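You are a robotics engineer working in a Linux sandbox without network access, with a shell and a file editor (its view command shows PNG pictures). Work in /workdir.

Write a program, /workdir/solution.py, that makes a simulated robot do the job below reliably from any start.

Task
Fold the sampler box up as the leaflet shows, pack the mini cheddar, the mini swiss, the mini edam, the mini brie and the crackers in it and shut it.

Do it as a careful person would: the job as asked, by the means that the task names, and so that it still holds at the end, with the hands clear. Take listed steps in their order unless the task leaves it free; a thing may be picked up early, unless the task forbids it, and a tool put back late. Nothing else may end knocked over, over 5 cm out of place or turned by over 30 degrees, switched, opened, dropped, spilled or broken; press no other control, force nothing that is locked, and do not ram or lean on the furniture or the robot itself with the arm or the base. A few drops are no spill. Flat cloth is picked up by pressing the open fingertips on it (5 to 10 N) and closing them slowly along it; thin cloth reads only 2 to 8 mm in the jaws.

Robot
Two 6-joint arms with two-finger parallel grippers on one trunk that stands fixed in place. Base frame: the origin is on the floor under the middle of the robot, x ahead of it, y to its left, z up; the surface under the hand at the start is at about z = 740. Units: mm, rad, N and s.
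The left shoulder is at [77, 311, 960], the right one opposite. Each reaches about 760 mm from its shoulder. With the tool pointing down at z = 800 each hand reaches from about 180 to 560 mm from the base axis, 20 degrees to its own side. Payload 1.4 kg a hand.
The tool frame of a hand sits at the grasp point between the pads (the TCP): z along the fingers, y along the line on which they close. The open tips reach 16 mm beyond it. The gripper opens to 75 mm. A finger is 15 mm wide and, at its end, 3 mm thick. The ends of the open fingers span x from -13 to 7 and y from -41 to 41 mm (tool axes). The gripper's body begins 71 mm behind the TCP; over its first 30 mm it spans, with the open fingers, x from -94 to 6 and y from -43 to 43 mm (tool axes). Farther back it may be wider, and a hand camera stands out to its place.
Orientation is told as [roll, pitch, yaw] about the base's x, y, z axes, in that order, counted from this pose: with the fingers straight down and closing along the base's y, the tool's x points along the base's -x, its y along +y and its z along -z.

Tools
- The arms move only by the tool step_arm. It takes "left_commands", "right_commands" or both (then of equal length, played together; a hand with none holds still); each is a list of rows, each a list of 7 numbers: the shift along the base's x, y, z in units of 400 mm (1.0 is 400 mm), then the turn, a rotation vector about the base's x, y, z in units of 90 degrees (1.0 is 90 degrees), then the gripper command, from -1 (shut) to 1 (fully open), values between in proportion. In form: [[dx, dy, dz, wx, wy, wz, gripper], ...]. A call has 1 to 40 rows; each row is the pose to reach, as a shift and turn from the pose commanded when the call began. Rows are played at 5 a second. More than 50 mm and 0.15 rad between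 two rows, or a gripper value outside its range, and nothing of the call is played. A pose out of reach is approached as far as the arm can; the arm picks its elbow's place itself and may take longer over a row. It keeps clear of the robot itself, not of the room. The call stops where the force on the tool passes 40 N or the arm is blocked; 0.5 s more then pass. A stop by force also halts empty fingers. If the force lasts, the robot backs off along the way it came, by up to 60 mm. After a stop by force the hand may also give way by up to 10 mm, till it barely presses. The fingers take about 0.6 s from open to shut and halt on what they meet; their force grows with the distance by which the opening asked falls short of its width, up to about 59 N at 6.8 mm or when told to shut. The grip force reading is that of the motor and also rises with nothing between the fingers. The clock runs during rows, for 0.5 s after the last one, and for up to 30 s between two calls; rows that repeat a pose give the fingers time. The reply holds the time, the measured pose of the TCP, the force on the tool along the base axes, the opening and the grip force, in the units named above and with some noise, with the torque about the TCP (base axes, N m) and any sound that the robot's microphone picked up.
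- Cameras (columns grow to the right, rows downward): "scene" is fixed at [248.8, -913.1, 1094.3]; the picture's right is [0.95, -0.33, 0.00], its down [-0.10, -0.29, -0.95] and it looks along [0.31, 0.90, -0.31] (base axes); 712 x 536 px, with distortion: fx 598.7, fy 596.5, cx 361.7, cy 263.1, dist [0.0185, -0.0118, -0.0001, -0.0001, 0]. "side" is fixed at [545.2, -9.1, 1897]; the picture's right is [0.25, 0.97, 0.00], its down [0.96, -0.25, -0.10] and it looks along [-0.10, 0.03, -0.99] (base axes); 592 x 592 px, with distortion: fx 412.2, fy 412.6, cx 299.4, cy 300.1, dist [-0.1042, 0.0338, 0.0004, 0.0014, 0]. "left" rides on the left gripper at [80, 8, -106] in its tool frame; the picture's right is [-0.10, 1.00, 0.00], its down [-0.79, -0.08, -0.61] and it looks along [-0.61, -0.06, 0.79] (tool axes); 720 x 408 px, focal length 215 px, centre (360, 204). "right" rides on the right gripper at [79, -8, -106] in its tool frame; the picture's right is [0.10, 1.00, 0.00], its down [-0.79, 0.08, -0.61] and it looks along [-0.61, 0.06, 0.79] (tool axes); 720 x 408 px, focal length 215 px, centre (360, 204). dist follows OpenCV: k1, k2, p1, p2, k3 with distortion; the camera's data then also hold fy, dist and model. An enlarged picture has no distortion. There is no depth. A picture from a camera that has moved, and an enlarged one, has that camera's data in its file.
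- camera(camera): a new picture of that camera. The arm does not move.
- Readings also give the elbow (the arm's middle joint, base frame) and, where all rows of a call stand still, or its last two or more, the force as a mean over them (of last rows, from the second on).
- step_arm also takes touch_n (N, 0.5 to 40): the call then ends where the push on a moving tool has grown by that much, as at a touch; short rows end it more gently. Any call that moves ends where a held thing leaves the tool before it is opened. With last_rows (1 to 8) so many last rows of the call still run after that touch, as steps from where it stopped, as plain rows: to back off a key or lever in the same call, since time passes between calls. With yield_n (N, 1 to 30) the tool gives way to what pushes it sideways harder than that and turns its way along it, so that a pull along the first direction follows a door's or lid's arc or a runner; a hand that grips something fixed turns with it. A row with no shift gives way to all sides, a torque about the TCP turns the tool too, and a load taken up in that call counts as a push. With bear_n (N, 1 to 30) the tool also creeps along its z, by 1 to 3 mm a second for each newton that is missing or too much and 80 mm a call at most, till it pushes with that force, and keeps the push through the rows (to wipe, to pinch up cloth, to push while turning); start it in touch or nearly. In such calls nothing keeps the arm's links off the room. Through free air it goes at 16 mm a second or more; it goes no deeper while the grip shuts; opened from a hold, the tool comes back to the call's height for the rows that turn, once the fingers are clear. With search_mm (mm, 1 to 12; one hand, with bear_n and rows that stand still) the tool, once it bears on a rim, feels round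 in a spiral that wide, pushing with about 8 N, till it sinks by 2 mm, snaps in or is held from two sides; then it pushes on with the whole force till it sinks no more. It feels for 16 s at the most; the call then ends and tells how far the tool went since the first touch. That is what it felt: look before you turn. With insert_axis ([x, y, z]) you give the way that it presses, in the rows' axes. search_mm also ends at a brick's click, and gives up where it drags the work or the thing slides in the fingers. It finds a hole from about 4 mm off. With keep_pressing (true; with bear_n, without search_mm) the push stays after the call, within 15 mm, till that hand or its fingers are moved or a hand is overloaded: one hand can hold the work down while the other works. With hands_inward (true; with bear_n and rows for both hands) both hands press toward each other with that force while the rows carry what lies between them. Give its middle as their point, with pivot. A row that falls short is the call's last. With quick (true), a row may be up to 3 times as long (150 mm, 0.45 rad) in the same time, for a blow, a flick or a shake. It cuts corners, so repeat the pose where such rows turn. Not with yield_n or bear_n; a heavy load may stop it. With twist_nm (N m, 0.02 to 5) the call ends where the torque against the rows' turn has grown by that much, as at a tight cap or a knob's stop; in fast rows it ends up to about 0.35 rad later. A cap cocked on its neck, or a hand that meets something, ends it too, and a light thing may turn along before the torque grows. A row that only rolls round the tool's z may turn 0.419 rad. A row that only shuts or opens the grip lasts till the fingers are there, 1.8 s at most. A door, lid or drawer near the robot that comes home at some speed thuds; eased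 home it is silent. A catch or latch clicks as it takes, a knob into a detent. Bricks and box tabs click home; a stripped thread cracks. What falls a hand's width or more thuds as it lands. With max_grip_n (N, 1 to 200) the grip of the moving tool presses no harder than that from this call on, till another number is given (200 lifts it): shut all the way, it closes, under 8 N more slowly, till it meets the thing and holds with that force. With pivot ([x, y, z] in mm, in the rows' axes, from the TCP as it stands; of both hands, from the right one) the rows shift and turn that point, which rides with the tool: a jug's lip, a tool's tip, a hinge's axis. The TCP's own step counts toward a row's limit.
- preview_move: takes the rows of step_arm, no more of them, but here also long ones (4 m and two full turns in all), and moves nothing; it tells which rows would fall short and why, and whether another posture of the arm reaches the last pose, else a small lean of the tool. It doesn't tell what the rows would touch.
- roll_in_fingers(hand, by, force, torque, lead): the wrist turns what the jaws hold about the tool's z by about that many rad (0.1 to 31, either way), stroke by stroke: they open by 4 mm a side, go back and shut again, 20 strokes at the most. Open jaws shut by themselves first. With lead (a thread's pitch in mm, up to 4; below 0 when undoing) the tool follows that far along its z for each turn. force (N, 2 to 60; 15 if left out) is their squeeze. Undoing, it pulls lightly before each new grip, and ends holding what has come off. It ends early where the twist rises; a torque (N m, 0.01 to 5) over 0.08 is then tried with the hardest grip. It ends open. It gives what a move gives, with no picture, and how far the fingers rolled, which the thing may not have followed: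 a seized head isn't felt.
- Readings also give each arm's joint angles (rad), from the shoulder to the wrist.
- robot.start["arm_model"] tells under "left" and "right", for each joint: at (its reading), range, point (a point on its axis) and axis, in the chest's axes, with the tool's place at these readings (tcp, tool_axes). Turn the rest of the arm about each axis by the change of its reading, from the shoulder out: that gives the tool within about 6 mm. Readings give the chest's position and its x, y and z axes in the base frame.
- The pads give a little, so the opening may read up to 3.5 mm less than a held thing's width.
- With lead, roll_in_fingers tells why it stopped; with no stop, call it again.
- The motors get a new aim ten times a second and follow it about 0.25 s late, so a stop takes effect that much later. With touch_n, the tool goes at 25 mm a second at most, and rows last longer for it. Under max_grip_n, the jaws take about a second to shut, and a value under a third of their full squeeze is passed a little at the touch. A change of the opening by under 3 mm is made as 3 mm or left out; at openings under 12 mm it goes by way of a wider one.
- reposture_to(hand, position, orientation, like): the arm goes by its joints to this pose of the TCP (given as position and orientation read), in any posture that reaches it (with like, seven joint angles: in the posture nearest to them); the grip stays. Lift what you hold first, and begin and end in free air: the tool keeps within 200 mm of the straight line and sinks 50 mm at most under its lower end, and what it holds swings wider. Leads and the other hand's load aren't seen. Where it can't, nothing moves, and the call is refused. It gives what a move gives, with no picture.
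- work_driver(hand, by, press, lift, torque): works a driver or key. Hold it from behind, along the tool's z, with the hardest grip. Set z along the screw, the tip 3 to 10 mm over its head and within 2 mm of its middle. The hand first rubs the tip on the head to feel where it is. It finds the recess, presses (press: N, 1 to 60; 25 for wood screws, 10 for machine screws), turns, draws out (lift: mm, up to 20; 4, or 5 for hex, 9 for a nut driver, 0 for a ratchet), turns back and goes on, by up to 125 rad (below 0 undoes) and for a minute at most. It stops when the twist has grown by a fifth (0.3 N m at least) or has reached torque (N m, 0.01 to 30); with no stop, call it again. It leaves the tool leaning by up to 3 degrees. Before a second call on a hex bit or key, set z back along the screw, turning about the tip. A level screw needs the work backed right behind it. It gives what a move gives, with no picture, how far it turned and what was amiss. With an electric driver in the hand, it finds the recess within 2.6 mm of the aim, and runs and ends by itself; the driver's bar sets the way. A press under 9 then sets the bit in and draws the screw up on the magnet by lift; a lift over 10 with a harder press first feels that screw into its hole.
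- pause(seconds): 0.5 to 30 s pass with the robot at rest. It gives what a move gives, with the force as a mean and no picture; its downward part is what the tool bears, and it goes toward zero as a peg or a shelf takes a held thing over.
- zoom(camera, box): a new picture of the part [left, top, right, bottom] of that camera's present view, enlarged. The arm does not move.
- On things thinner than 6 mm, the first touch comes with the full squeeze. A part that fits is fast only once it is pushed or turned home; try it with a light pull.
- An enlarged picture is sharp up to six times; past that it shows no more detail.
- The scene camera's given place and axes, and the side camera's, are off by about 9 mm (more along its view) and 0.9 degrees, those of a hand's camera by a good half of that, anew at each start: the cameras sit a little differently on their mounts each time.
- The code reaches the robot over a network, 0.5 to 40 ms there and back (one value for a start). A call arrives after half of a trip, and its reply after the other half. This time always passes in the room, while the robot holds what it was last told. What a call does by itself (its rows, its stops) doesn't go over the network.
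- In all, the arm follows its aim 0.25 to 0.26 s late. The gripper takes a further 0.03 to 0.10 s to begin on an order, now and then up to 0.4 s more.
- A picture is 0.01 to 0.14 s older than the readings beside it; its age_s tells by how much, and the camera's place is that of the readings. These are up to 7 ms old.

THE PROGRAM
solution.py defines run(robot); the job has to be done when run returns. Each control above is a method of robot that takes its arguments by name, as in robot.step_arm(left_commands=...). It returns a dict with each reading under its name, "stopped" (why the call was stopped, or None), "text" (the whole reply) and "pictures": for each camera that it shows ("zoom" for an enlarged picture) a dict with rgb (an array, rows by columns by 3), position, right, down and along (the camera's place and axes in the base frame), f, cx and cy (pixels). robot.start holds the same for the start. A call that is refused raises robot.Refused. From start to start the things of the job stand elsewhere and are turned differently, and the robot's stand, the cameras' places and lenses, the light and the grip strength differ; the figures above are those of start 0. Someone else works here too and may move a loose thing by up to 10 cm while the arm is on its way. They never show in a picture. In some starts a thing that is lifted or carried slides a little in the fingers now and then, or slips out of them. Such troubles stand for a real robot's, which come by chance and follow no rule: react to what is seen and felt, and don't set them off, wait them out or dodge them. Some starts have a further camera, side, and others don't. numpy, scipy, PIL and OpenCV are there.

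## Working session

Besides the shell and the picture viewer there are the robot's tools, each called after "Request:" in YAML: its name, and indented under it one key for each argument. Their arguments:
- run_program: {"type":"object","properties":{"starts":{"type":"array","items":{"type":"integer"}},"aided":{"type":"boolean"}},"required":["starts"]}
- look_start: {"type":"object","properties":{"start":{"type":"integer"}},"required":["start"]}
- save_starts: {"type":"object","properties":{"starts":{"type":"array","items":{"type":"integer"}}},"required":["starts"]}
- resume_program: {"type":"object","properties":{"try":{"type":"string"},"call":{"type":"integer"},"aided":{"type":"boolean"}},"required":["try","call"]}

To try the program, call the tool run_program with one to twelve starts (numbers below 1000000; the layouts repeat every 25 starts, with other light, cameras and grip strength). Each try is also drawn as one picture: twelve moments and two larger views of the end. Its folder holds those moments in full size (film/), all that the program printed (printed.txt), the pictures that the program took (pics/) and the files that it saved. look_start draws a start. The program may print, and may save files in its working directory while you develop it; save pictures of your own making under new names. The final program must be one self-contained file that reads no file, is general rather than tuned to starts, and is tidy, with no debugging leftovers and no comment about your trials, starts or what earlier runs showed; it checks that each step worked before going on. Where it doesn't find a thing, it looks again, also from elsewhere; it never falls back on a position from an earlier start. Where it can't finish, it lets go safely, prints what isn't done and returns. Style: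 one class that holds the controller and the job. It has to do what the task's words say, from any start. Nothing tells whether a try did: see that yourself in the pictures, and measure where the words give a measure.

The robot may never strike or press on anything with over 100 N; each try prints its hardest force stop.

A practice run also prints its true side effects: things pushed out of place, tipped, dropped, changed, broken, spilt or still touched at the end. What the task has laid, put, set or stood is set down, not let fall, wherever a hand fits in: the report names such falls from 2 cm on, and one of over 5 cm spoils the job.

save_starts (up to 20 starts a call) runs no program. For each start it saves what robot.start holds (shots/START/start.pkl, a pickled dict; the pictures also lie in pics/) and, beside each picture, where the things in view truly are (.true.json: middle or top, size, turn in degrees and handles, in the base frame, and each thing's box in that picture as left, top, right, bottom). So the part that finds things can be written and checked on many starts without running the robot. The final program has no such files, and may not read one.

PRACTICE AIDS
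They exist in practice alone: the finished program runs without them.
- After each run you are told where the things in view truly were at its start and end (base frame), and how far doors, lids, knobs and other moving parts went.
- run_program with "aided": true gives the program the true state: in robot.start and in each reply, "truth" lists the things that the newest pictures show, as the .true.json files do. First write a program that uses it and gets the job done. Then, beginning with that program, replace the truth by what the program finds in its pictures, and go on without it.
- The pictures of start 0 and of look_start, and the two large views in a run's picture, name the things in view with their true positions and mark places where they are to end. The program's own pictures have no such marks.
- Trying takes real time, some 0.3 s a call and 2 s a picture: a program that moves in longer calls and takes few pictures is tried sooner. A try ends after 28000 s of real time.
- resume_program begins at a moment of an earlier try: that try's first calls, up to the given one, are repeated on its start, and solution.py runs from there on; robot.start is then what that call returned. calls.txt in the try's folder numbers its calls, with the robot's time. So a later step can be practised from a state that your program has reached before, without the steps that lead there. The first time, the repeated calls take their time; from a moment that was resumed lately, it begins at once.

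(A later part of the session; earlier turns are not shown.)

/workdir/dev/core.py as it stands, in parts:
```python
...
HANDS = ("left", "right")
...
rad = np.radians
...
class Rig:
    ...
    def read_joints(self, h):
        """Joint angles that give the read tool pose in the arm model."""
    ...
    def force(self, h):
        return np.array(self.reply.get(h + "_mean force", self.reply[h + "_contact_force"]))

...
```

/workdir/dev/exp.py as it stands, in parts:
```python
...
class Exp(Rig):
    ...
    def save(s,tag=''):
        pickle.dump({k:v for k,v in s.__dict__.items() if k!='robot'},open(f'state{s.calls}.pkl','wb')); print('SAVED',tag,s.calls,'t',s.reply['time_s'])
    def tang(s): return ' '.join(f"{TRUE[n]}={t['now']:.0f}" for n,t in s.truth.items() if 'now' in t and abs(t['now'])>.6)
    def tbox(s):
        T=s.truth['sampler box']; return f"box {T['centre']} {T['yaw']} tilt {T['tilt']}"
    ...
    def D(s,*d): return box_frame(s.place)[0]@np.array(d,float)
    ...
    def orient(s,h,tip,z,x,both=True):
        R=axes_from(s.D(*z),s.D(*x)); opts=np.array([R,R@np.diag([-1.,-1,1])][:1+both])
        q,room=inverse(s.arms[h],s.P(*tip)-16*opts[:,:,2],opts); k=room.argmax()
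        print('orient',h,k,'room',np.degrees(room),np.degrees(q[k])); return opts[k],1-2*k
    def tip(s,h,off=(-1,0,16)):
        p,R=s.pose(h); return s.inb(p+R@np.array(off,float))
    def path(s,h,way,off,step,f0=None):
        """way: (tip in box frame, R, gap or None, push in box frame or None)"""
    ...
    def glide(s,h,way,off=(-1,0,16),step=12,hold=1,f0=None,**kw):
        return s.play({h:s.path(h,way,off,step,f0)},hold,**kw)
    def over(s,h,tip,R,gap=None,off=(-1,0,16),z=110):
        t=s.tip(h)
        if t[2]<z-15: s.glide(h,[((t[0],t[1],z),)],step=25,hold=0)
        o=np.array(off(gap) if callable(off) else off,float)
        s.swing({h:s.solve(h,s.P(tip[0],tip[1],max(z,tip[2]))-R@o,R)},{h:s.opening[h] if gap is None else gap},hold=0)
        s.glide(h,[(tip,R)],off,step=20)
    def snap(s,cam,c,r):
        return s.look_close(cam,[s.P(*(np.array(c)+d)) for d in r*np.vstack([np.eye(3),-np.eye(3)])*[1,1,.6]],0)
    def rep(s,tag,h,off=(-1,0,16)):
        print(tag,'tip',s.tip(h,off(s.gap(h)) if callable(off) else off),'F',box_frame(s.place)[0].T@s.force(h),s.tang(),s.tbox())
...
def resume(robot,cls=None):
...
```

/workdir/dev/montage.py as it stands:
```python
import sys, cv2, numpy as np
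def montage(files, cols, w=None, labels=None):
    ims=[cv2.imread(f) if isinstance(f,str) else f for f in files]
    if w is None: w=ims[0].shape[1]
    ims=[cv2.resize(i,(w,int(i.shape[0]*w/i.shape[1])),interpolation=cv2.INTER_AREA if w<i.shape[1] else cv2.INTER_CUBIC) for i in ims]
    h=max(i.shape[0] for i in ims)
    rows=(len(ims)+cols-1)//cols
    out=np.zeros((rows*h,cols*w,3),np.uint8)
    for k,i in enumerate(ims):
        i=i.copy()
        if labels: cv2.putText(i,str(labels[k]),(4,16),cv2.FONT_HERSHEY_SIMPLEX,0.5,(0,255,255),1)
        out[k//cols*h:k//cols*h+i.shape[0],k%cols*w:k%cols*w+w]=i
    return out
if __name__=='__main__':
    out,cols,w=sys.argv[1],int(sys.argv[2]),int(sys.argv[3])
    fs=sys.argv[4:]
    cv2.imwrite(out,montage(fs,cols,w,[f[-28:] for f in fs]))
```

Request:
resume_program:
  try: "019_start11"
  call: 41
  aided: true

```text
start 11: the program ran to its end; ended at 97 s after 37 calls; force stops 0; side effects: sampler is still touched; picture: runs/020_start11/film.png
truly, at the start (base frame, mm): sampler box middle [418.0, 6.0, 741.0], turned -168.0 degrees; mini cheddar middle [612.0, 175.0, 751.0], turned -37.0 degrees; sampler box inside top [418.0, 4.0, 743.0], turned -168.0 degrees; mini swiss middle [495.0, -439.0, 751.0], turned -144.0 degrees; mini edam middle [639.0, 376.0, 751.0], turned 49.0 degrees; mini brie middle [384.0, 341.0, 751.0], turned 163.0 degrees; crackers middle [702.0, -331.0, 751.0], turned 104.0 degrees; sampler box right front ear middle [270.0, 104.0, 741.0], turned to -0.0 degrees (shut 90.0, open 0.0); sampler box wall top middle [384.0, 160.0, 741.0], turned to -0.0 degrees (shut 90.0, open 0.0); sampler box front wall middle [390.0, 131.0, 741.0], turned to -0.0 degrees (shut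 90.0, open 0.0); sampler box inner wall middle [378.0, 189.0, 741.0], turned to 0.0 degrees (shut 90.0, open 0.0); sampler box right side middle [298.0, -21.0, 741.0], turned to 0.0 degrees (shut 90.0, open 0.0); sampler box left front ear middle [511.0, 157.0, 741.0], turned to -0.0 degrees (shut 90.0, open 0.0); sampler box left side middle [538.0, 32.0, 741.0], turned to 0.0 degrees (shut 90.0, open 0.0); sampler box right lid wing middle [362.0, -268.0, 741.0], turned to 0.0 degrees (shut 90.0, open 0.0); sampler box right back ear middle [325.0, -145.0, 741.0], turned to 0.0 degrees (shut 90.0, open 0.0)
truly, at the end (base frame, mm): sampler box middle [421.0, 9.0, 741.0], turned -169.0 degrees; mini cheddar middle [612.0, 175.0, 751.0], turned -37.0 degrees; sampler box inside top [422.0, 7.0, 743.0], turned -169.0 degrees; mini swiss middle [495.0, -439.0, 751.0], turned -144.0 degrees; mini edam middle [639.0, 376.0, 751.0], turned 49.0 degrees; mini brie middle [384.0, 341.0, 751.0], turned 163.0 degrees; crackers middle [702.0, -331.0, 751.0], turned 104.0 degrees; sampler box back wall middle [446.0, -117.0, 741.0], turned to 0.0 degrees (shut 90.0, open 0.0); sampler box left side middle [542.0, 33.0, 742.0], turned to 0.0 degrees (shut 90.0, open 0.0); sampler box right side middle [301.0, -15.0, 742.0], turned to 0.0 degrees (shut 90.0, open 0.0); sampler box left back ear middle [567.0, -92.0, 742.0], turned to 0.0 degrees (shut 90.0, open 0.0); sampler box right front ear middle [276.0, 110.0, 742.0], turned to -0.0 degrees (shut 90.0, open 0.0); sampler box front wall middle [397.0, 135.0, 742.0], turned to -0.0 degrees (shut 90.0, open 0.0); sampler box right back ear middle [325.0, -140.0, 742.0], turned to 0.0 degrees (shut 90.0, open 0.0); sampler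 box wall top middle [391.0, 164.0, 742.0], turned to -0.0 degrees (shut 90.0, open 0.0); sampler box lid middle [470.0, -237.0, 742.0], turned to -0.0 degrees (shut 90.0, open 0.0)
truly, parts that move: sampler box right front ear turns from 90 (shut) to 0 (open) degrees: -0 at the start, -0 to -0 on the way, -0 at the end; sampler box wall top turns from 90 (shut) to 0 (open) degrees: -0 at the start, -0 to -0 on the way, -0 at the end; sampler box front wall turns from 90 (shut) to 0 (open) degrees: -0 at the start, -0 to -0 on the way, -0 at the end; sampler box inner wall turns from 90 (shut) to 0 (open) degrees: 0 at the start, 0 to 0 on the way, -0 at the end; sampler box right side turns from 90 (shut) to 0 (open) degrees: 0 at the start, 0 to 4.8 on the way, 0 at the end; sampler box left front ear turns from 90 (shut) to 0 (open) degrees: -0 at the start, -0 to -0 on the way, -0 at the end; sampler box left side turns from 90 (shut) to 0 (open) degrees: 0 at the start, 0 to 0 on the way, 0 at the end; sampler box right lid wing turns from 90 (shut) to 0 (open) degrees: 0 at the start, 0 to 0 on the way, 0 at the end
orient left 1 room [-45.   61.1] [ 64.9  36.1 113.9  26.9 103.7 -12.8]
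154,0 tip [155.6 -62.7  -2.5] F [-0.  -1.   0.6]  box [418.0, 6.0, 741.0] -168.0 tilt 0
150,0 tip [145.1 -63.5  -1.2] F [ 9.6 -1.8 -4.7]  box [418.0, 6.0, 741.0] -168.0 tilt 0
150,4 tip [146.2 -62.8  -1.2] F [ 6.6 -1.1 -5.3]  box [418.0, 6.0, 741.0] -168.0 tilt 0
149,7 tip [146.  -63.   -0.9] F [ 6.3  0.5 -6.8]  box [418.0, 6.0, 741.0] -168.0 tilt 0
148,14 tip [144.2 -65.1   4.5] F [ 4.1  0.2 -3.2] side+=4 box [419.0, 7.0, 741.0] -168.0 tilt 0
145,23 tip [135.3 -67.   15.2] F [ 0.7  0.1 -2. ]  box [421.0, 9.0, 741.0] -169.0 tilt 0
140,31 tip [116.  -58.1  29.7] F [ 0.1 -0.1 -1. ]  box [421.0, 9.0, 741.0] -169.0 tilt 0
134,38 tip [116.  -58.   33.8] F [ 0.  -0.3 -0.9]  box [421.0, 9.0, 741.0] -169.0 tilt 0
122,40 tip [112.1 -60.6  39.2] F [ 0.7  1.  -1.3]  box [421.0, 9.0, 741.0] -169.0 tilt 0
110,44 tip [102.5 -60.1  44.4] F [ 1.1 -1.2 -0.7]  box [421.0, 9.0, 741.0] -169.0 tilt 0
98,46 tip [ 88.9 -61.1  45.2] F [ 1.8 -2.1  0.4]  box [421.0, 9.0, 741.0] -169.0 tilt 0
SAVED  72 t 88.7
120,46 tip [120.4 -61.2  44.9] F [-1.1  2.3 -2.1]  box [421.0, 9.0, 741.0] -169.0 tilt 0
135,75 tip [138.5 -62.1  72.5] F [ 0.3 -0.5 -1.2]  box [421.0, 9.0, 741.0] -169.0 tilt 0
```

```bash
cd /workdir; f=$(ls runs/020_start11/pics/*zoom.png | tail -10 | head -9); python3 dev/montage.py dev/m.png 3 500 $f
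```

```text
(no output)
```

View /workdir/dev/m.png

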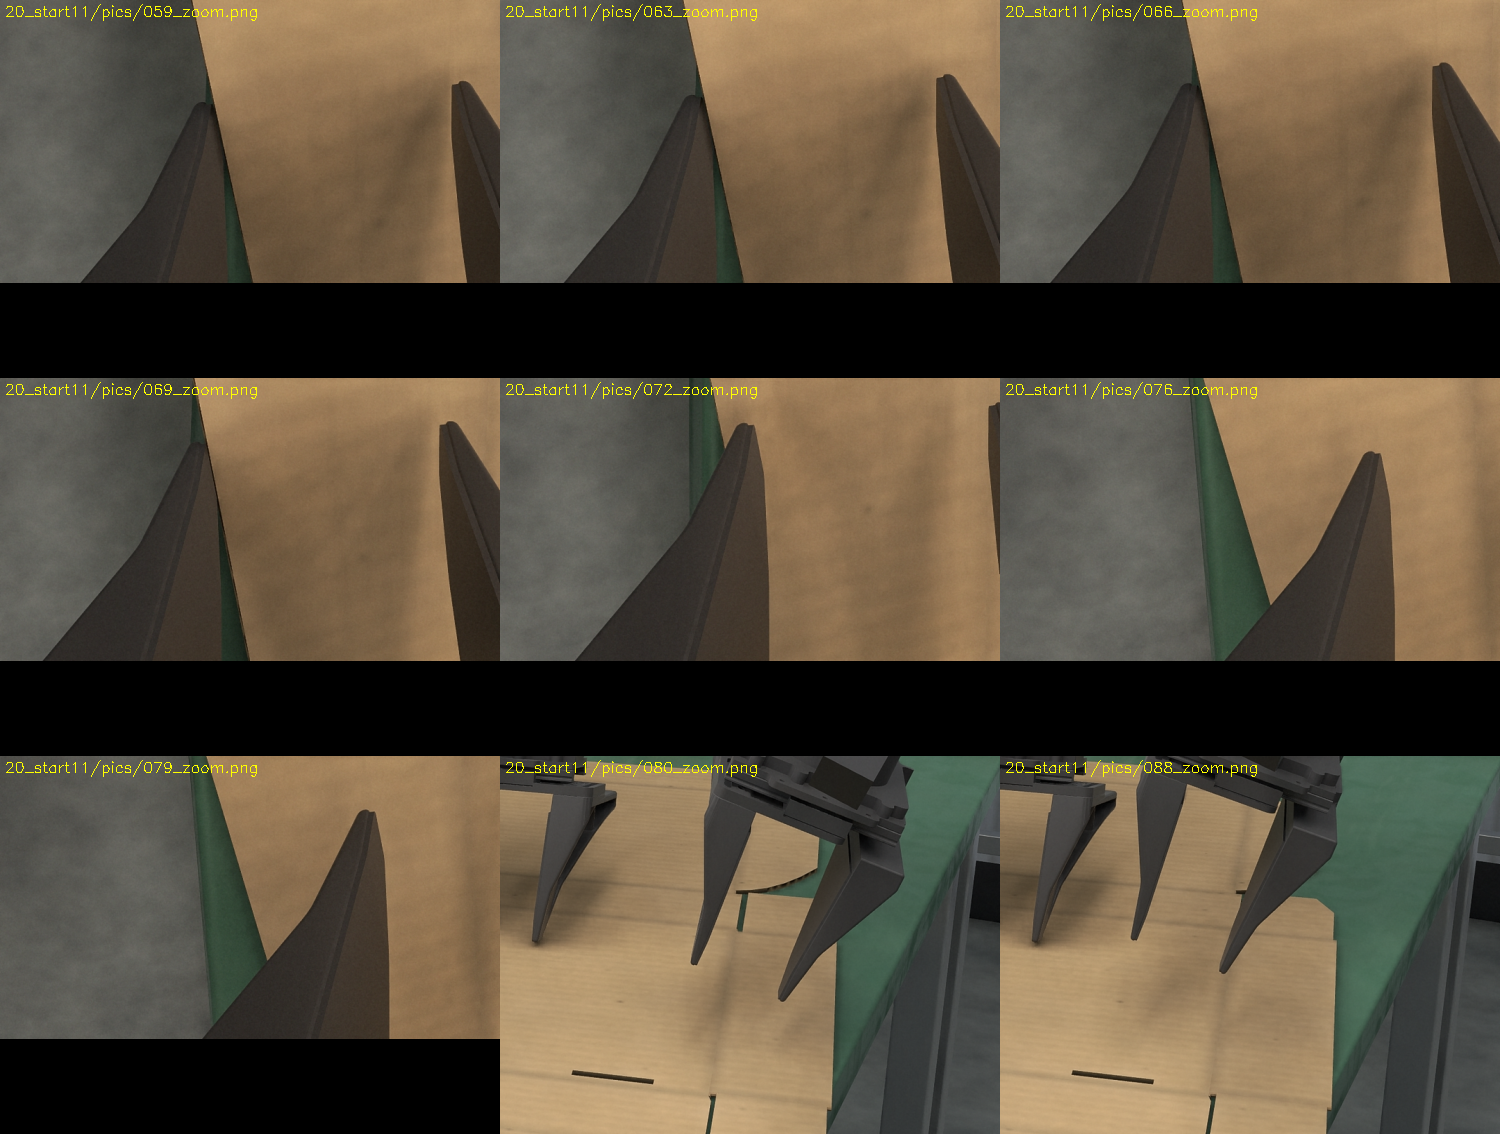

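```bash
cd /workdir; cat > solution.py <<'E'
import sys
sys.path.insert(0,'/workdir/dev')
from exp import *
def run(robot):
    c=resume(robot)
    h='left'; Y=-50
    c.glide(h,[((150,-70,50),)],step=20)
    def sync():
        c.snap('side',(0,0,0),200); T=c.truth['sampler box']; c.place=np.array([T['centre'][0]-3.2,T['centre'][1]+.9,rad(T['yaw']+.7)]); print(c.tbox())
    t=c.tip('right'); c.glide('right',[((t[0]-50,t[1],3),None,None,(0,0,-12))],step=6,f0=(0,0,-12),hold=2); sync(); c.save()
    for tilt,f in ((15,5),(35,5),(0,5),(50,5)):
        a=rad(tilt)
        R,sg=c.orient(h,(150,Y,0),(-np.sin(a),0,-np.cos(a)),(0,1,0))
        sy=np.sign(R[:,1]@c.D(1,0,0)); off=lambda g:(-1,sy*(g/2+1.5),14.5)
        c.over(h,(156,Y,10),R,40,off,z=40)
        c.glide(h,[((156,Y,1.5),R,None,(0,0,-1))],off,step=4); c.rep('down',h,off)
        c.glide(h,[((151,Y,1.5),R,None,(-1,0,-1)),((151,Y,1.5),R,None,(-f,0,-.5))],off,step=3,f0=(0,0,-1)); c.snap(h,(150,Y,2),15); c.rep('push',h,off)
        way=[((96.5+54.8*np.cos(t),Y,1.5+54.8*np.sin(t)),R,None,(-f*np.cos(t),0,-f*np.sin(t)*.5+1)) for t in rad([7,15,24])]
        c.glide(h,way,off,step=20,f0=(-f,0,0)); c.snap(h,(145,Y,22),15); c.rep('lift',h,off)
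        if c.truth['right side']['now']>12: c.save(); return
        c.glide(h,[((150,Y,40),)],off); sync()
E
```

```text
(no output)
```

Request:
resume_program:
  try: "019_start11"
  call: 41
  aided: true

```text
start 11: the program ran to its end; ended at 100 s after 51 calls; force stops 0; side effects: sampler is still touched; picture: runs/021_start11/film.png
truly, at the start (base frame, mm): sampler box middle [418.0, 6.0, 741.0], turned -168.0 degrees; mini cheddar middle [612.0, 175.0, 751.0], turned -37.0 degrees; sampler box inside top [418.0, 4.0, 743.0], turned -168.0 degrees; mini swiss middle [495.0, -439.0, 751.0], turned -144.0 degrees; mini edam middle [639.0, 376.0, 751.0], turned 49.0 degrees; mini brie middle [384.0, 341.0, 751.0], turned 163.0 degrees; crackers middle [702.0, -331.0, 751.0], turned 104.0 degrees; sampler box right front ear middle [270.0, 104.0, 741.0], turned to -0.0 degrees (shut 90.0, open 0.0); sampler box wall top middle [384.0, 160.0, 741.0], turned to -0.0 degrees (shut 90.0, open 0.0); sampler box front wall middle [390.0, 131.0, 741.0], turned to -0.0 degrees (shut 90.0, open 0.0); sampler box inner wall middle [378.0, 189.0, 741.0], turned to 0.0 degrees (shut 90.0, open 0.0); sampler box right side middle [298.0, -21.0, 741.0], turned to 0.0 degrees (shut 90.0, open 0.0); sampler box left front ear middle [511.0, 157.0, 741.0], turned to -0.0 degrees (shut 90.0, open 0.0); sampler box left side middle [538.0, 32.0, 741.0], turned to 0.0 degrees (shut 90.0, open 0.0); sampler box right lid wing middle [362.0, -268.0, 741.0], turned to 0.0 degrees (shut 90.0, open 0.0); sampler box right back ear middle [325.0, -145.0, 741.0], turned to 0.0 degrees (shut 90.0, open 0.0)
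truly, at the end (base frame, mm): sampler box middle [428.0, 10.0, 741.0], turned -169.0 degrees; mini cheddar middle [612.0, 175.0, 751.0], turned -37.0 degrees; sampler box inside top [428.0, 8.0, 743.0], turned -169.0 degrees; mini swiss middle [495.0, -439.0, 751.0], turned -144.0 degrees; mini edam middle [639.0, 376.0, 751.0], turned 49.0 degrees; mini brie middle [384.0, 341.0, 751.0], turned 163.0 degrees; crackers middle [702.0, -331.0, 751.0], turned 104.0 degrees; sampler box right side middle [307.0, -15.0, 742.0], turned to 0.3 degrees (shut 90.0, open 0.0); sampler box back wall middle [453.0, -116.0, 741.0], turned to 0.0 degrees (shut 90.0, open 0.0); sampler box right front ear middle [282.0, 110.0, 742.0], turned to 0.0 degrees (shut 90.0, open 0.0); sampler box left side middle [548.0, 34.0, 742.0], turned to 0.0 degrees (shut 90.0, open 0.0); sampler box left back ear middle [573.0, -91.0, 742.0], turned to 0.0 degrees (shut 90.0, open 0.0); sampler box front wall middle [402.0, 135.0, 742.0], turned to 0.1 degrees (shut 90.0, open 0.0); sampler box right back ear middle [332.0, -140.0, 742.0], turned to 0.0 degrees (shut 90.0, open 0.0); sampler box wall top middle [396.0, 165.0, 742.0], turned to -0.0 degrees (shut 90.0, open 0.0); sampler box lid middle [477.0, -237.0, 742.0], turned to -0.0 degrees (shut 90.0, open 0.0)
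truly, parts that move: sampler box right front ear turns from 90 (shut) to 0 (open) degrees: -0 at the start, -0 to -0 on the way, 0 at the end; sampler box wall top turns from 90 (shut) to 0 (open) degrees: -0 at the start, -0 to -0 on the way, -0 at the end; sampler box front wall turns from 90 (shut) to 0 (open) degrees: -0 at the start, -0 to 0.1 on the way, 0.1 at the end; sampler box inner wall turns from 90 (shut) to 0 (open) degrees: 0 at the start, 0 to 0 on the way, -0 at the end; sampler box right side turns from 90 (shut) to 0 (open) degrees: 0 at the start, 0 to 0.3 on the way, 0.3 at the end; sampler box left front ear turns from 90 (shut) to 0 (open) degrees: -0 at the start, -0 to -0 on the way, -0 at the end; sampler box left side turns from 90 (shut) to 0 (open) degrees: 0 at the start, 0 to 0 on the way, 0 at the end; sampler box right lid wing turns from 90 (shut) to 0 (open) degrees: 0 at the start, 0 to 0 on the way, 0 at the end
box [418.0, 6.0, 741.0] -168.0 tilt 0
SAVED  46 t 77.0
orient left 1 room [-45.6  59.7] [ 65.2  37.6 111.1  28.3 103.7 -12.5]
down tip [155.6 -53.1  -3.4] F [-0.5  0.5  1. ]  box [419.0, 6.0, 741.0] -167.0 tilt 0
push tip [150.6 -55.1  -2.7] F [ 4.4 -0.9 -3.8]  box [419.0, 6.0, 741.0] -167.0 tilt 0
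lift tip [126.6 -46.1  28.6] F [-0.7 -0.6 -1.8]  box [419.0, 6.0, 741.0] -168.0 tilt 0
box [419.0, 6.0, 741.0] -167.0 tilt 0
orient left 1 room [-58.7  54. ] [ 74.2  41.7 111.7  25.3 124.   -2.5]
down tip [157.1 -53.5  -3.1] F [-0.  -2.2  0.7]  box [420.0, 6.0, 741.0] -167.0 tilt 0
push tip [151.6 -54.4  -2.2] F [ 6.2 -0.8 -4.1]  box [420.0, 6.0, 741.0] -167.0 tilt 0
lift tip [134.5 -50.1  28.6] F [ 0.2 -0.3 -0.5]  box [420.0, 6.0, 741.0] -167.0 tilt 0
box [420.0, 6.0, 741.0] -167.0 tilt 0
orient left 1 room [-38.4  52.4] [ 58.   40.1 104.7  35.6  89.1 -18.3]
down tip [158.8 -51.1   3.9] F [0.5 1.1 6.7]  box [420.0, 6.0, 741.0] -167.0 tilt 0
push tip [140.2 -50.2   2.5] F [ 3.4 -3.   1.6]  box [427.0, 9.0, 741.0] -169.0 tilt 0
lift tip [125.7 -45.1  25.4] F [ 0.3  0.3 -2. ]  box [428.0, 10.0, 741.0] -169.0 tilt 0
box [428.0, 10.0, 741.0] -169.0 tilt 0
orient left 1 room [-61.9  39. ] [ 78.4  45.9 114.3  19.9 139.    0.1]
PREVIEW left hand would fall short: row 7 (row 7: the arm would meet the robot's body; short by 7.0 mm and 0.105 rad; no clear posture reaches the last pose from here; it does with the tool turned by [-0.052,
SAVED short 92 t 100.2
```

```bash
cd /workdir/dev; cat > t1.py <<'E'
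from exp import *
import sys
for f in sys.argv[1:]:
    c=Exp.__new__(Exp); c.__dict__.update(pickle.load(open(f,'rb')))
    for h in HANDS: print(h,c.tip(h),c.force(h),np.degrees(c.command[h]-c.read_joints(h)),c.reply[h+'_torque'])
E
python3 t1.py ../runs/019_start11/state41.pkl ../runs/021_start11/state46.pkl ../runs/021_start11/state92.pkl; cat ident.py | head -30
```

```text
left [138.6 -62.6  15.4] [-0.6 -0.1  2.1] [-0.5  1.2  0.5 -0.7  1.  -0.5] [-0.03, 0.05, 0.04]
right [-36.9  53.4   2.6] [-1.5 -4.  18.7] [ 0.6  5.9  2.5  0.2  4.3 -0.2] [-0.04, -0.54, -0.12]
left [149.6 -71.7  51.9] [ 1.2 -1.4 -0.2] [ 0.5 -0.5  0.1  1.   0.3  1.1] [-0.02, 0.0, -0.04]
right [-39.4  55.1   7.1] [-9.  -3.7 19.7] [-0.8  6.8  0.5 -8.2  6.4  1.7] [-0.05, -0.47, -0.08]
left [141.  -45.   39.2] [ 1.7 -1.3 -1.2] [ 0.2 -1.5  0.7  0.4  0.5  1. ] [-0.08, 0.02, -0.01]
right [-38.7  56.1   6.4] [-5.7 -2.4 18.7] [-0.5  6.4  1.3 -6.7  6.7  1.8] [-0.03, -0.44, -0.07]
from lib import *
import pickle
np.set_printoptions(precision=2,suppress=True,linewidth=200)
for s in (11,4,7):
    D=pickle.load(open(f'/workdir/runs/007_start{s}/data.pkl','rb'))
    for h in ('left','right'):
        A=Arm(D['start']['arm_model'][h],np.array(D['start']['chest position']))
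        E=[];T=[];Q=[];dq=[];fe=[];prev=None
        for L in D['log']:
            if prev is not None and np.allclose(prev,L['cmd'][h]): continue
            q=np.array(L[h+'_joint angles'])[[0,1,3,4,5,6]]
            p=np.array(L[h+'_position']);R=R_of(L[h+'_orientation'])
            q2=A.ik(p,R,q)[0]; fe.append(q2-q)
            pp,RR,pts,axs=A.fk(q2,True)
            J=np.vstack([np.cross(axs,pp-pts).T/1000,axs.T])
            F=L.get(h+'_mean force',L[h+'_contact_force'])
            T.append(-J.T@np.r_[F,L[h+'_torque']]); E.append(L['cmd'][h]-q2); Q.append(q2)
            dq.append(L['cmd'][h]-(prev if prev is not None else q2)); prev=L['cmd'][h]
        E,T,Q,dq=map(np.array,(E,T,Q,dq))
        big=np.abs(dq)>0.08
        print(s,h,len(E),'ik-read',np.degrees(np.mean(fe,0)),np.degrees(np.std(fe,0)))
        for j in range(6):
            k=np.polyfit(E[:,j],T[:,j],1); m=big[:,j]
            a=np.linalg.lstsq(np.c_[np.sign(dq[m,j]),np.ones(m.sum())],E[m,j],rcond=None)[0]
            res=E[m,j]-a[0]*np.sign(dq[m,j])-a[1]
            print('   j',j,'kp %.1f off %.2f'%tuple(k),'r %.2f'%np.corrcoef(E[:,j],T[:,j])[0,1],'band %.2f bias %.2f res %.2f deg'%(*np.degrees(a),np.degrees(res.std())),'range',np.degrees([E[:,j].min(),E[:,j].max()]))
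```

```bash
cd /workdir
cat > solution.py <<'E'
import sys
sys.path.insert(0,'/workdir/dev')
from exp import *
def run(robot):
    c=resume(robot)
    h='left'; X=0; E=-212.6
    c.glide(h,[((150,-70,60),)],step=20)
    for tilt,f in ((15,4),(35,4),(0,4),(50,4)):
        a=rad(tilt)
        R,sg=c.orient(h,(X,E,0),(0,np.sin(a),-np.cos(a)),(1,0,0))
        sy=np.sign(R[:,1]@c.D(0,-1,0)); off=lambda g:(-1,sy*(g/2+1.5),14.5)
        c.over(h,(X,E-7,10),R,40,off,z=50)
        c.glide(h,[((X,E-7,1.5),R,None,(0,0,-1))],off,step=4); c.rep('down',h,off)
        c.glide(h,[((X,E-1.5,1.5),R,None,(0,1,-1)),((X,E-1.5,1.5),R,None,(0,f,-1))],off,step=3,f0=(0,0,-1)); c.snap(h,(X,E,2),15); c.rep('push',h,off)
        for z in (5,10,16,24):
            c.glide(h,[((X,E-1.5+z*z/220,z),R,None,(0,f,0))],off,step=20,f0=(0,f,0)); c.snap(h,(X,E,z),15); c.rep('lift',h,off)
        c.glide(h,[((X,E-20,24),),((X,E-20,40),)],off); c.snap(h,(X,E,2),40); print(c.tang())
        if c.truth['front wall']['now']+c.truth['inner wall']['now']>5: c.save(); return
E
```

```text
(no output)
```

Request:
resume_program:
  try: "019_start11"
  call: 41
  aided: true

```text
start 11: the program ran to its end; ended at 121 s after 98 calls; force stops 0; side effects: sampler is still touched; picture: runs/022_start11/film.png
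truly, at the start (base frame, mm): sampler box middle [418.0, 6.0, 741.0], turned -168.0 degrees; mini cheddar middle [612.0, 175.0, 751.0], turned -37.0 degrees; sampler box inside top [418.0, 4.0, 743.0], turned -168.0 degrees; mini swiss middle [495.0, -439.0, 751.0], turned -144.0 degrees; mini edam middle [639.0, 376.0, 751.0], turned 49.0 degrees; mini brie middle [384.0, 341.0, 751.0], turned 163.0 degrees; crackers middle [702.0, -331.0, 751.0], turned 104.0 degrees; sampler box right front ear middle [270.0, 104.0, 741.0], turned to -0.0 degrees (shut 90.0, open 0.0); sampler box wall top middle [384.0, 160.0, 741.0], turned to -0.0 degrees (shut 90.0, open 0.0); sampler box front wall middle [390.0, 131.0, 741.0], turned to -0.0 degrees (shut 90.0, open 0.0); sampler box inner wall middle [378.0, 189.0, 741.0], turned to 0.0 degrees (shut 90.0, open 0.0); sampler box right side middle [298.0, -21.0, 741.0], turned to 0.0 degrees (shut 90.0, open 0.0); sampler box left front ear middle [511.0, 157.0, 741.0], turned to -0.0 degrees (shut 90.0, open 0.0); sampler box left side middle [538.0, 32.0, 741.0], turned to 0.0 degrees (shut 90.0, open 0.0); sampler box right lid wing middle [362.0, -268.0, 741.0], turned to 0.0 degrees (shut 90.0, open 0.0); sampler box right back ear middle [325.0, -145.0, 741.0], turned to 0.0 degrees (shut 90.0, open 0.0)
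truly, at the end (base frame, mm): sampler box middle [419.0, 7.0, 741.0], turned -167.0 degrees; mini cheddar middle [612.0, 175.0, 751.0], turned -37.0 degrees; sampler box inside top [419.0, 5.0, 743.0], turned -167.0 degrees; mini swiss middle [495.0, -439.0, 751.0], turned -144.0 degrees; mini edam middle [639.0, 376.0, 751.0], turned 49.0 degrees; mini brie middle [384.0, 341.0, 751.0], turned 163.0 degrees; crackers middle [702.0, -331.0, 751.0], turned 104.0 degrees; sampler box inner wall middle [378.0, 190.0, 742.0], turned to 0.0 degrees (shut 90.0, open 0.0); sampler box back wall middle [447.0, -119.0, 742.0], turned to 0.0 degrees (shut 90.0, open 0.0); sampler box wall top middle [384.0, 161.0, 742.0], turned to -0.0 degrees (shut 90.0, open 0.0); sampler box left side middle [539.0, 33.0, 742.0], turned to 0.0 degrees (shut 90.0, open 0.0); sampler box left back ear middle [566.0, -91.0, 742.0], turned to 0.0 degrees (shut 90.0, open 0.0); sampler box front wall middle [391.0, 132.0, 742.0], turned to 0.0 degrees (shut 90.0, open 0.0); sampler box right side middle [298.0, -20.0, 742.0], turned to 0.0 degrees (shut 90.0, open 0.0); sampler box right front ear middle [271.0, 104.0, 742.0], turned to 0.0 degrees (shut 90.0, open 0.0); sampler box left front ear middle [511.0, 158.0, 742.0], turned to 0.0 degrees (shut 90.0, open 0.0)
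truly, parts that move: sampler box right front ear turns from 90 (shut) to 0 (open) degrees: -0 at the start, -0 to -0 on the way, 0 at the end; sampler box wall top turns from 90 (shut) to 0 (open) degrees: -0 at the start, -0.1 to 4.5 on the way, -0 at the end; sampler box front wall turns from 90 (shut) to 0 (open) degrees: -0 at the start, -0 to 8.1 on the way, 0 at the end; sampler box inner wall turns from 90 (shut) to 0 (open) degrees: 0 at the start, 0 to 3.8 on the way, 0 at the end; sampler box right side turns from 90 (shut) to 0 (open) degrees: 0 at the start, 0 to 0 on the way, 0 at the end; sampler box left front ear turns from 90 (shut) to 0 (open) degrees: -0 at the start, -0 to -0 on the way, 0 at the end; sampler box left side turns from 90 (shut) to 0 (open) degrees: 0 at the start, 0 to 0 on the way, 0 at the end; sampler box right lid wing turns from 90 (shut) to 0 (open) degrees: 0 at the start, 0 to 0 on the way, 0 at the end
6.9]  box [418.0, 6.0, 741.0] -168.0 tilt 0
push tip [   3.7 -219.7    1.8] F [ 1.7 -5.9  5.4]  box [418.0, 6.0, 741.0] -168.0 tilt 0
lift tip [   1.4 -212.3    3. ] F [ 0.3 -5.  -1.3]  box [418.0, 6.0, 741.0] -168.0 tilt 0
lift tip [   1.1 -213.5    8.5] F [-0.8 -1.5 -2. ] top=1 front=2 box [418.0, 6.0, 741.0] -168.0 tilt 0
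lift tip [   0.  -204.3   17.6] F [ 0.6  0.1 -1.8] top=1 inner=1 box [418.0, 6.0, 741.0] -167.0 tilt 0
lift tip [  -6.7 -201.2   25.6] F [-0.2  1.1 -2.2] top=1 inner=1 box [418.0, 6.0, 741.0] -167.0 tilt 0
top=1 inner=1
orient left 0 room [ 50.6 -48.7] [ -4.7  36.6 124.4  14.5  55.3   9.7]
down tip [   2.9 -221.1    2.1] F [ 1.5 -1.9  5.7] top=1 inner=1 box [418.0, 6.0, 741.0] -167.0 tilt 0
push tip [   2.  -212.7    2.5] F [ 1.8 -4.8  3.8] top=1 inner=1 box [418.0, 6.0, 741.0] -167.0 tilt 0
lift tip [   1.8 -212.6    5. ] F [ 0.6 -2.5 -2.2] top=1 front=1 inner=1 box [418.0, 6.0, 741.0] -167.0 tilt 0
lift tip [   2.  -212.3    9.9] F [ 0.3 -3.5 -1.6] top=2 front=4 inner=1 box [418.0, 6.0, 741.0] -167.0 tilt 0
lift tip [   1.9 -211.6   15.5] F [-0.2 -2.7 -1.8] top=3 front=6 inner=2 box [418.0, 6.0, 741.0] -167.0 tilt 0
lift tip [   1.6 -210.2   23.5] F [ 0.6 -3.7 -2.9] top=4 front=8 inner=4 box [418.0, 6.0, 741.0] -167.0 tilt 0
inner=1
orient left 0 room [ 56.5 -29. ] [ 12.4  36.1 113.3  31.5  89.6  25.1]
down tip [   5.9 -223.2    4.4] F [ 1.8 -2.9  5.6]  box [418.0, 6.0, 741.0] -167.0 tilt 0
push tip [   4.7 -212.7    4.1] F [ 1.9 -4.5  2.4]  box [418.0, 6.0, 741.0] -167.0 tilt 0
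lift tip [   4.4 -212.8    4.5] F [ 2.2 -6.   1.5]  box [418.0, 6.0, 741.0] -167.0 tilt 0
lift tip [  -4.7 -198.    10.6] F [-0.2  0.8 -1.3]  box [418.0, 6.0, 741.0] -167.0 tilt 0
lift tip [  -7.2 -195.9   15.4] F [-1.7  2.3 -0.7]  box [418.0, 6.0, 741.0] -167.0 tilt 0
lift tip [  -8.6 -193.4   23.7] F [-0.3  0.2 -1.2]  box [418.0, 6.0, 741.0] -167.0 tilt 0

orient left 0 room [ 38.1 -58.4] [-11.   43.1 123.6  12.3  40.1   2.6]
down tip [   5.9 -221.6    2.2] F [ 2.8 -3.8  5.2]  box [419.0, 7.0, 741.0] -167.0 tilt 0
push tip [   2.7 -213.6    2.8] F [ 0.  -5.3  3.1]  box [419.0, 6.0, 741.0] -167.0 tilt 0
lift tip [   0.9 -213.3    4.6] F [-1.  -3.9 -0.7]  box [419.0, 6.0, 741.0] -167.0 tilt 0
lift tip [   1.6 -210.4    9.9] F [-0.2  0.2 -1.6]  box [419.0, 6.0, 741.0] -167.0 tilt 0
lift tip [  -0.1 -210.    18. ] F [-1.7  0.5 -1.8]  box [419.0, 7.0, 741.0] -167.0 tilt 0
lift tip [   0.5 -209.9   24.4] F [-1.7 -0.3 -1.3]  box [419.0, 7.0, 741.0] -167.0 tilt 0
```

```bash
cd /workdir; cat >> dev/exp.py <<'E'
def _sync(s,d=(-3.2,.9,.7)):
    s.snap('side',(0,0,0),200); T=s.truth['sampler box']; s.place=np.array([T['centre'][0]+d[0],T['centre'][1]+d[1],rad(T['yaw']+d[2])]); print(s.tbox())
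Exp.sync=_sync
E
cat > solution.py <<'E'
import sys
sys.path.insert(0,'/workdir/dev')
from exp import *
def run(robot):
    c=resume(robot)
    h='left'; Y=-50
    c.glide(h,[((150,-70,50),)],step=20)
    t=c.tip('right'); c.glide('right',[((t[0],t[1],3),None,None,(-4,0,-6)),((t[0]-30,t[1],3),None,None,(-6,0,-6))],step=6,f0=(0,0,-12),hold=2); c.rep('drag','right'); c.sync()
    t=c.tip('right'); c.glide('right',[((t[0],t[1],3),None,None,(0,0,-15))],step=6,f0=(0,0,-6),hold=2); c.rep('pin','right'); c.sync(); c.save()
    tilt,f=22,7
    for top in (20,35,50,70,90):
        a=rad(tilt)
        R,sg=c.orient(h,(150,Y,0),(-np.sin(a),0,-np.cos(a)),(0,1,0))
        sy=np.sign(R[:,1]@c.D(1,0,0)); off=lambda g:(-1,sy*g/2,16)
        if c.truth['right side']['now']>6: break
        c.over(h,(155,Y,8),R,40,off,z=40)
        c.glide(h,[((155,Y,1),R,None,None),((155,Y,1),R,None,(0,0,-.5))],off,step=4); c.rep('down',h,off)
        c.glide(h,[((150,Y,1),R,None,(-2,0,-.5)),((150,Y,1),R,None,(-f,0,-.5))],off,step=3,f0=(0,0,-.5)); c.snap(h,(150,Y,2),15); c.rep('push',h,off)
        way=[((96.5+53.3*np.cos(t),Y,1+53.3*np.sin(t)),R,None,(-f*np.cos(t),0,-f*np.sin(t)+1)) for t in rad(np.arange(5,top+1,5))]
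        c.glide(h,way,off,step=20,f0=(-f,0,0)); c.snap(h,way[-1][0],15); c.rep('lift',h,off)
        p=np.array(way[-1][0]); c.glide(h,[(p,R),(p+[15,0,5],R),(p+[25,0,15],R)],off,f0=way[-1][3],hold=4); c.sync(); print(c.tang())
    c.save()
E
```

```text
(no output)
```

Request:
resume_program:
  try: "019_start11"
  call: 41
  aided: true

```text
start 11: the program ran to its end; ended at 129 s after 83 calls; force stops 0; side effects: sampler is still touched; picture: runs/023_start11/film.png
truly, at the start (base frame, mm): sampler box middle [418.0, 6.0, 741.0], turned -168.0 degrees; mini cheddar middle [612.0, 175.0, 751.0], turned -37.0 degrees; sampler box inside top [418.0, 4.0, 743.0], turned -168.0 degrees; mini swiss middle [495.0, -439.0, 751.0], turned -144.0 degrees; mini edam middle [639.0, 376.0, 751.0], turned 49.0 degrees; mini brie middle [384.0, 341.0, 751.0], turned 163.0 degrees; crackers middle [702.0, -331.0, 751.0], turned 104.0 degrees; sampler box right front ear middle [270.0, 104.0, 741.0], turned to -0.0 degrees (shut 90.0, open 0.0); sampler box wall top middle [384.0, 160.0, 741.0], turned to -0.0 degrees (shut 90.0, open 0.0); sampler box front wall middle [390.0, 131.0, 741.0], turned to -0.0 degrees (shut 90.0, open 0.0); sampler box inner wall middle [378.0, 189.0, 741.0], turned to 0.0 degrees (shut 90.0, open 0.0); sampler box right side middle [298.0, -21.0, 741.0], turned to 0.0 degrees (shut 90.0, open 0.0); sampler box left front ear middle [511.0, 157.0, 741.0], turned to -0.0 degrees (shut 90.0, open 0.0); sampler box left side middle [538.0, 32.0, 741.0], turned to 0.0 degrees (shut 90.0, open 0.0); sampler box right lid wing middle [362.0, -268.0, 741.0], turned to 0.0 degrees (shut 90.0, open 0.0); sampler box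 right back ear middle [325.0, -145.0, 741.0], turned to 0.0 degrees (shut 90.0, open 0.0)
truly, at the end (base frame, mm): sampler box middle [463.0, 17.0, 741.0], turned -169.0 degrees; mini cheddar middle [618.0, 176.0, 751.0], turned -41.0 degrees; sampler box inside top [464.0, 15.0, 743.0], turned -169.0 degrees; mini swiss middle [495.0, -439.0, 751.0], turned -144.0 degrees; mini edam middle [639.0, 376.0, 751.0], turned 49.0 degrees; mini brie middle [384.0, 341.0, 751.0], turned 163.0 degrees; crackers middle [702.0, -331.0, 751.0], turned 104.0 degrees; sampler box back wall middle [488.0, -109.0, 741.0], turned to 0.0 degrees (shut 90.0, open 0.0); sampler box left side middle [584.0, 41.0, 742.0], turned to 0.0 degrees (shut 90.0, open 0.0); sampler box right side middle [342.0, -8.0, 742.0], turned to 0.7 degrees (shut 90.0, open 0.0); sampler box left back ear middle [609.0, -84.0, 742.0], turned to 0.0 degrees (shut 90.0, open 0.0); sampler box right front ear middle [318.0, 117.0, 742.0], turned to 0.0 degrees (shut 90.0, open 0.0); sampler box front wall middle [438.0, 142.0, 742.0], turned to 0.0 degrees (shut 90.0, open 0.0); sampler box wall top middle [432.0, 172.0, 742.0], turned to 0.0 degrees (shut 90.0, open 0.0); sampler box right back ear middle [368.0, -133.0, 742.0], turned to 0.0 degrees (shut 90.0, open 0.0); sampler box inner wall middle [426.0, 200.0, 742.0], turned to 0.0 degrees (shut 90.0, open 0.0)
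truly, parts that move: sampler box right front ear turns from 90 (shut) to 0 (open) degrees: -0 at the start, -0 to -0 on the way, 0 at the end; sampler box wall top turns from 90 (shut) to 0 (open) degrees: -0 at the start, -0 to -0 on the way, 0 at the end; sampler box front wall turns from 90 (shut) to 0 (open) degrees: -0 at the start, -0 to -0 on the way, 0 at the end; sampler box inner wall turns from 90 (shut) to 0 (open) degrees: 0 at the start, 0 to 0 on the way, 0 at the end; sampler box right side turns from 90 (shut) to 0 (open) degrees: 0 at the start, 0 to 0.9 on the way, 0.7 at the end; sampler box left front ear turns from 90 (shut) to 0 (open) degrees: -0 at the start, -0 to 0.1 on the way, 0.1 at the end; sampler box left side turns from 90 (shut) to 0 (open) degrees: 0 at the start, 0 to 0 on the way, 0 at the end; sampler box right lid wing turns from 90 (shut) to 0 (open) degrees: 0 at the start, 0 to 0 on the way, 0 at the end
drag tip [-87.1  54.5   5.6] F [ 5.9 -0.   5.6]  box [462.0, 16.0, 741.0] -168.0 tilt 0
box [462.0, 16.0, 741.0] -168.0 tilt 0
pin tip [-39.8  54.9   3. ] F [ 0.6  1.  19.2]  box [462.0, 16.0, 741.0] -168.0 tilt 0
box [462.0, 16.0, 741.0] -168.0 tilt 0
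SAVED  49 t 78.2
orient left 1 room [-40.1  63.7] [ 61.6  39.1 110.7  24.3 110.2 -16.8]
down tip [154.6 -50.6   1.1] F [0.7 0.5 3.9]  box [462.0, 16.0, 741.0] -168.0 tilt 0
push tip [145.9 -51.    2.2] F [ 6.9 -2.6  0.4]  box [462.0, 16.0, 741.0] -168.0 tilt 0
lift tip [121.5 -48.3  22.8] F [ 0.2 -0.3 -0.9] side+=1 box [462.0, 16.0, 741.0] -168.0 tilt 0
box [462.0, 16.0, 741.0] -168.0 tilt 0
side+=1
orient left 1 room [-40.1  63.7] [ 61.6  39.1 110.7  24.3 110.2 -16.8]
down tip [158.1 -58.8   1.2] F [ 1.4 -1.3  1.1] side+=1 box [462.0, 16.0, 741.0] -168.0 tilt 0
push tip [145.7 -52.5   2.7] F [ 6.5 -1.5  0.6] side+=1 box [462.0, 16.0, 741.0] -168.0 tilt 0
lift tip [120.5 -49.9  31.4] F [ 1.1 -0.  -2.7]  box [462.0, 16.0, 741.0] -168.0 tilt 0
box [462.0, 16.0, 741.0] -168.0 tilt 0

orient left 1 room [-40.1  63.7] [ 61.6  39.1 110.7  24.3 110.2 -16.8]
down tip [156.3 -51.7   1.3] F [ 0.  -0.7  0.8]  box [462.0, 16.0, 741.0] -168.0 tilt 0
push tip [145.2 -52.2   2.2] F [ 4.3 -1.1  0.6]  box [463.0, 16.0, 741.0] -169.0 tilt 0
lift tip [117.8 -52.9  35.8] F [ 0.5 -0.8 -1.6]  box [463.0, 16.0, 741.0] -169.0 tilt 0
box [463.0, 16.0, 741.0] -169.0 tilt 0

orient left 1 room [-38.3  63.2] [ 61.3  38.6 111.8  23.2 110.  -18.2]
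down tip [156.9 -53.8   1. ] F [ 1.2 -2.6  2.2]  box [463.0, 16.0, 741.0] -169.0 tilt 0
push tip [146.6 -52.7   2.2] F [ 5.  -0.5  0.5]  box [463.0, 17.0, 741.0] -169.0 tilt 0
lift tip [115.2 -53.3  40.2] F [ 1.3 -0.8 -1.6]  box [463.0, 17.0, 741.0] -169.0 tilt 0
box [463.0, 17.0, 741.0] -169.0 tilt 0

orient left 1 room [-38.2  62.9] [ 61.2  38.4 112.1  23.  110.  -18.3]
down tip [155.3 -49.7   1.4] F [ 0.4 -0.8  0.3]  box [463.0, 17.0, 741.0] -169.0 tilt 0
push tip [146.6 -53.2   2.1] F [ 5.4 -2.6  0. ]  box [463.0, 17.0, 741.0] -169.0 tilt 0
lift tip [110.  -57.7  36.2] F [ 2.  -3.2  0.8] side+=1 box [463.0, 17.0, 741.0] -169.0 tilt 0
box [463.0, 17.0, 741.0] -169.0 tilt 0
side+=1
SAVED  124 t 129.4
```

```bash
cd /workdir; ls runs/023_start11/pics/*zoom.png | tr '\n' ' ' | sed 's|runs/023_start11/pics/||g'; f=$(ls runs/023_start11/pics/*zoom.png | sed -n '5p;8p'); g=$(ls runs/022_start11/pics/*zoom.png | sed -n '9p;10p;11p;13p'); python3 dev/montage.py dev/m.png 2 720 $f $g
```

```text
060_zoom.png 064_zoom.png 073_zoom.png 077_zoom.png 080_zoom.png 090_zoom.png 093_zoom.png 097_zoom.png 106_zoom.png 110_zoom.png 113_zoom.png 123_zoom.png 126_zoom.png 130_zoom.png 139_zoom.png 143_zoom.png 146_zoom.png 
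```

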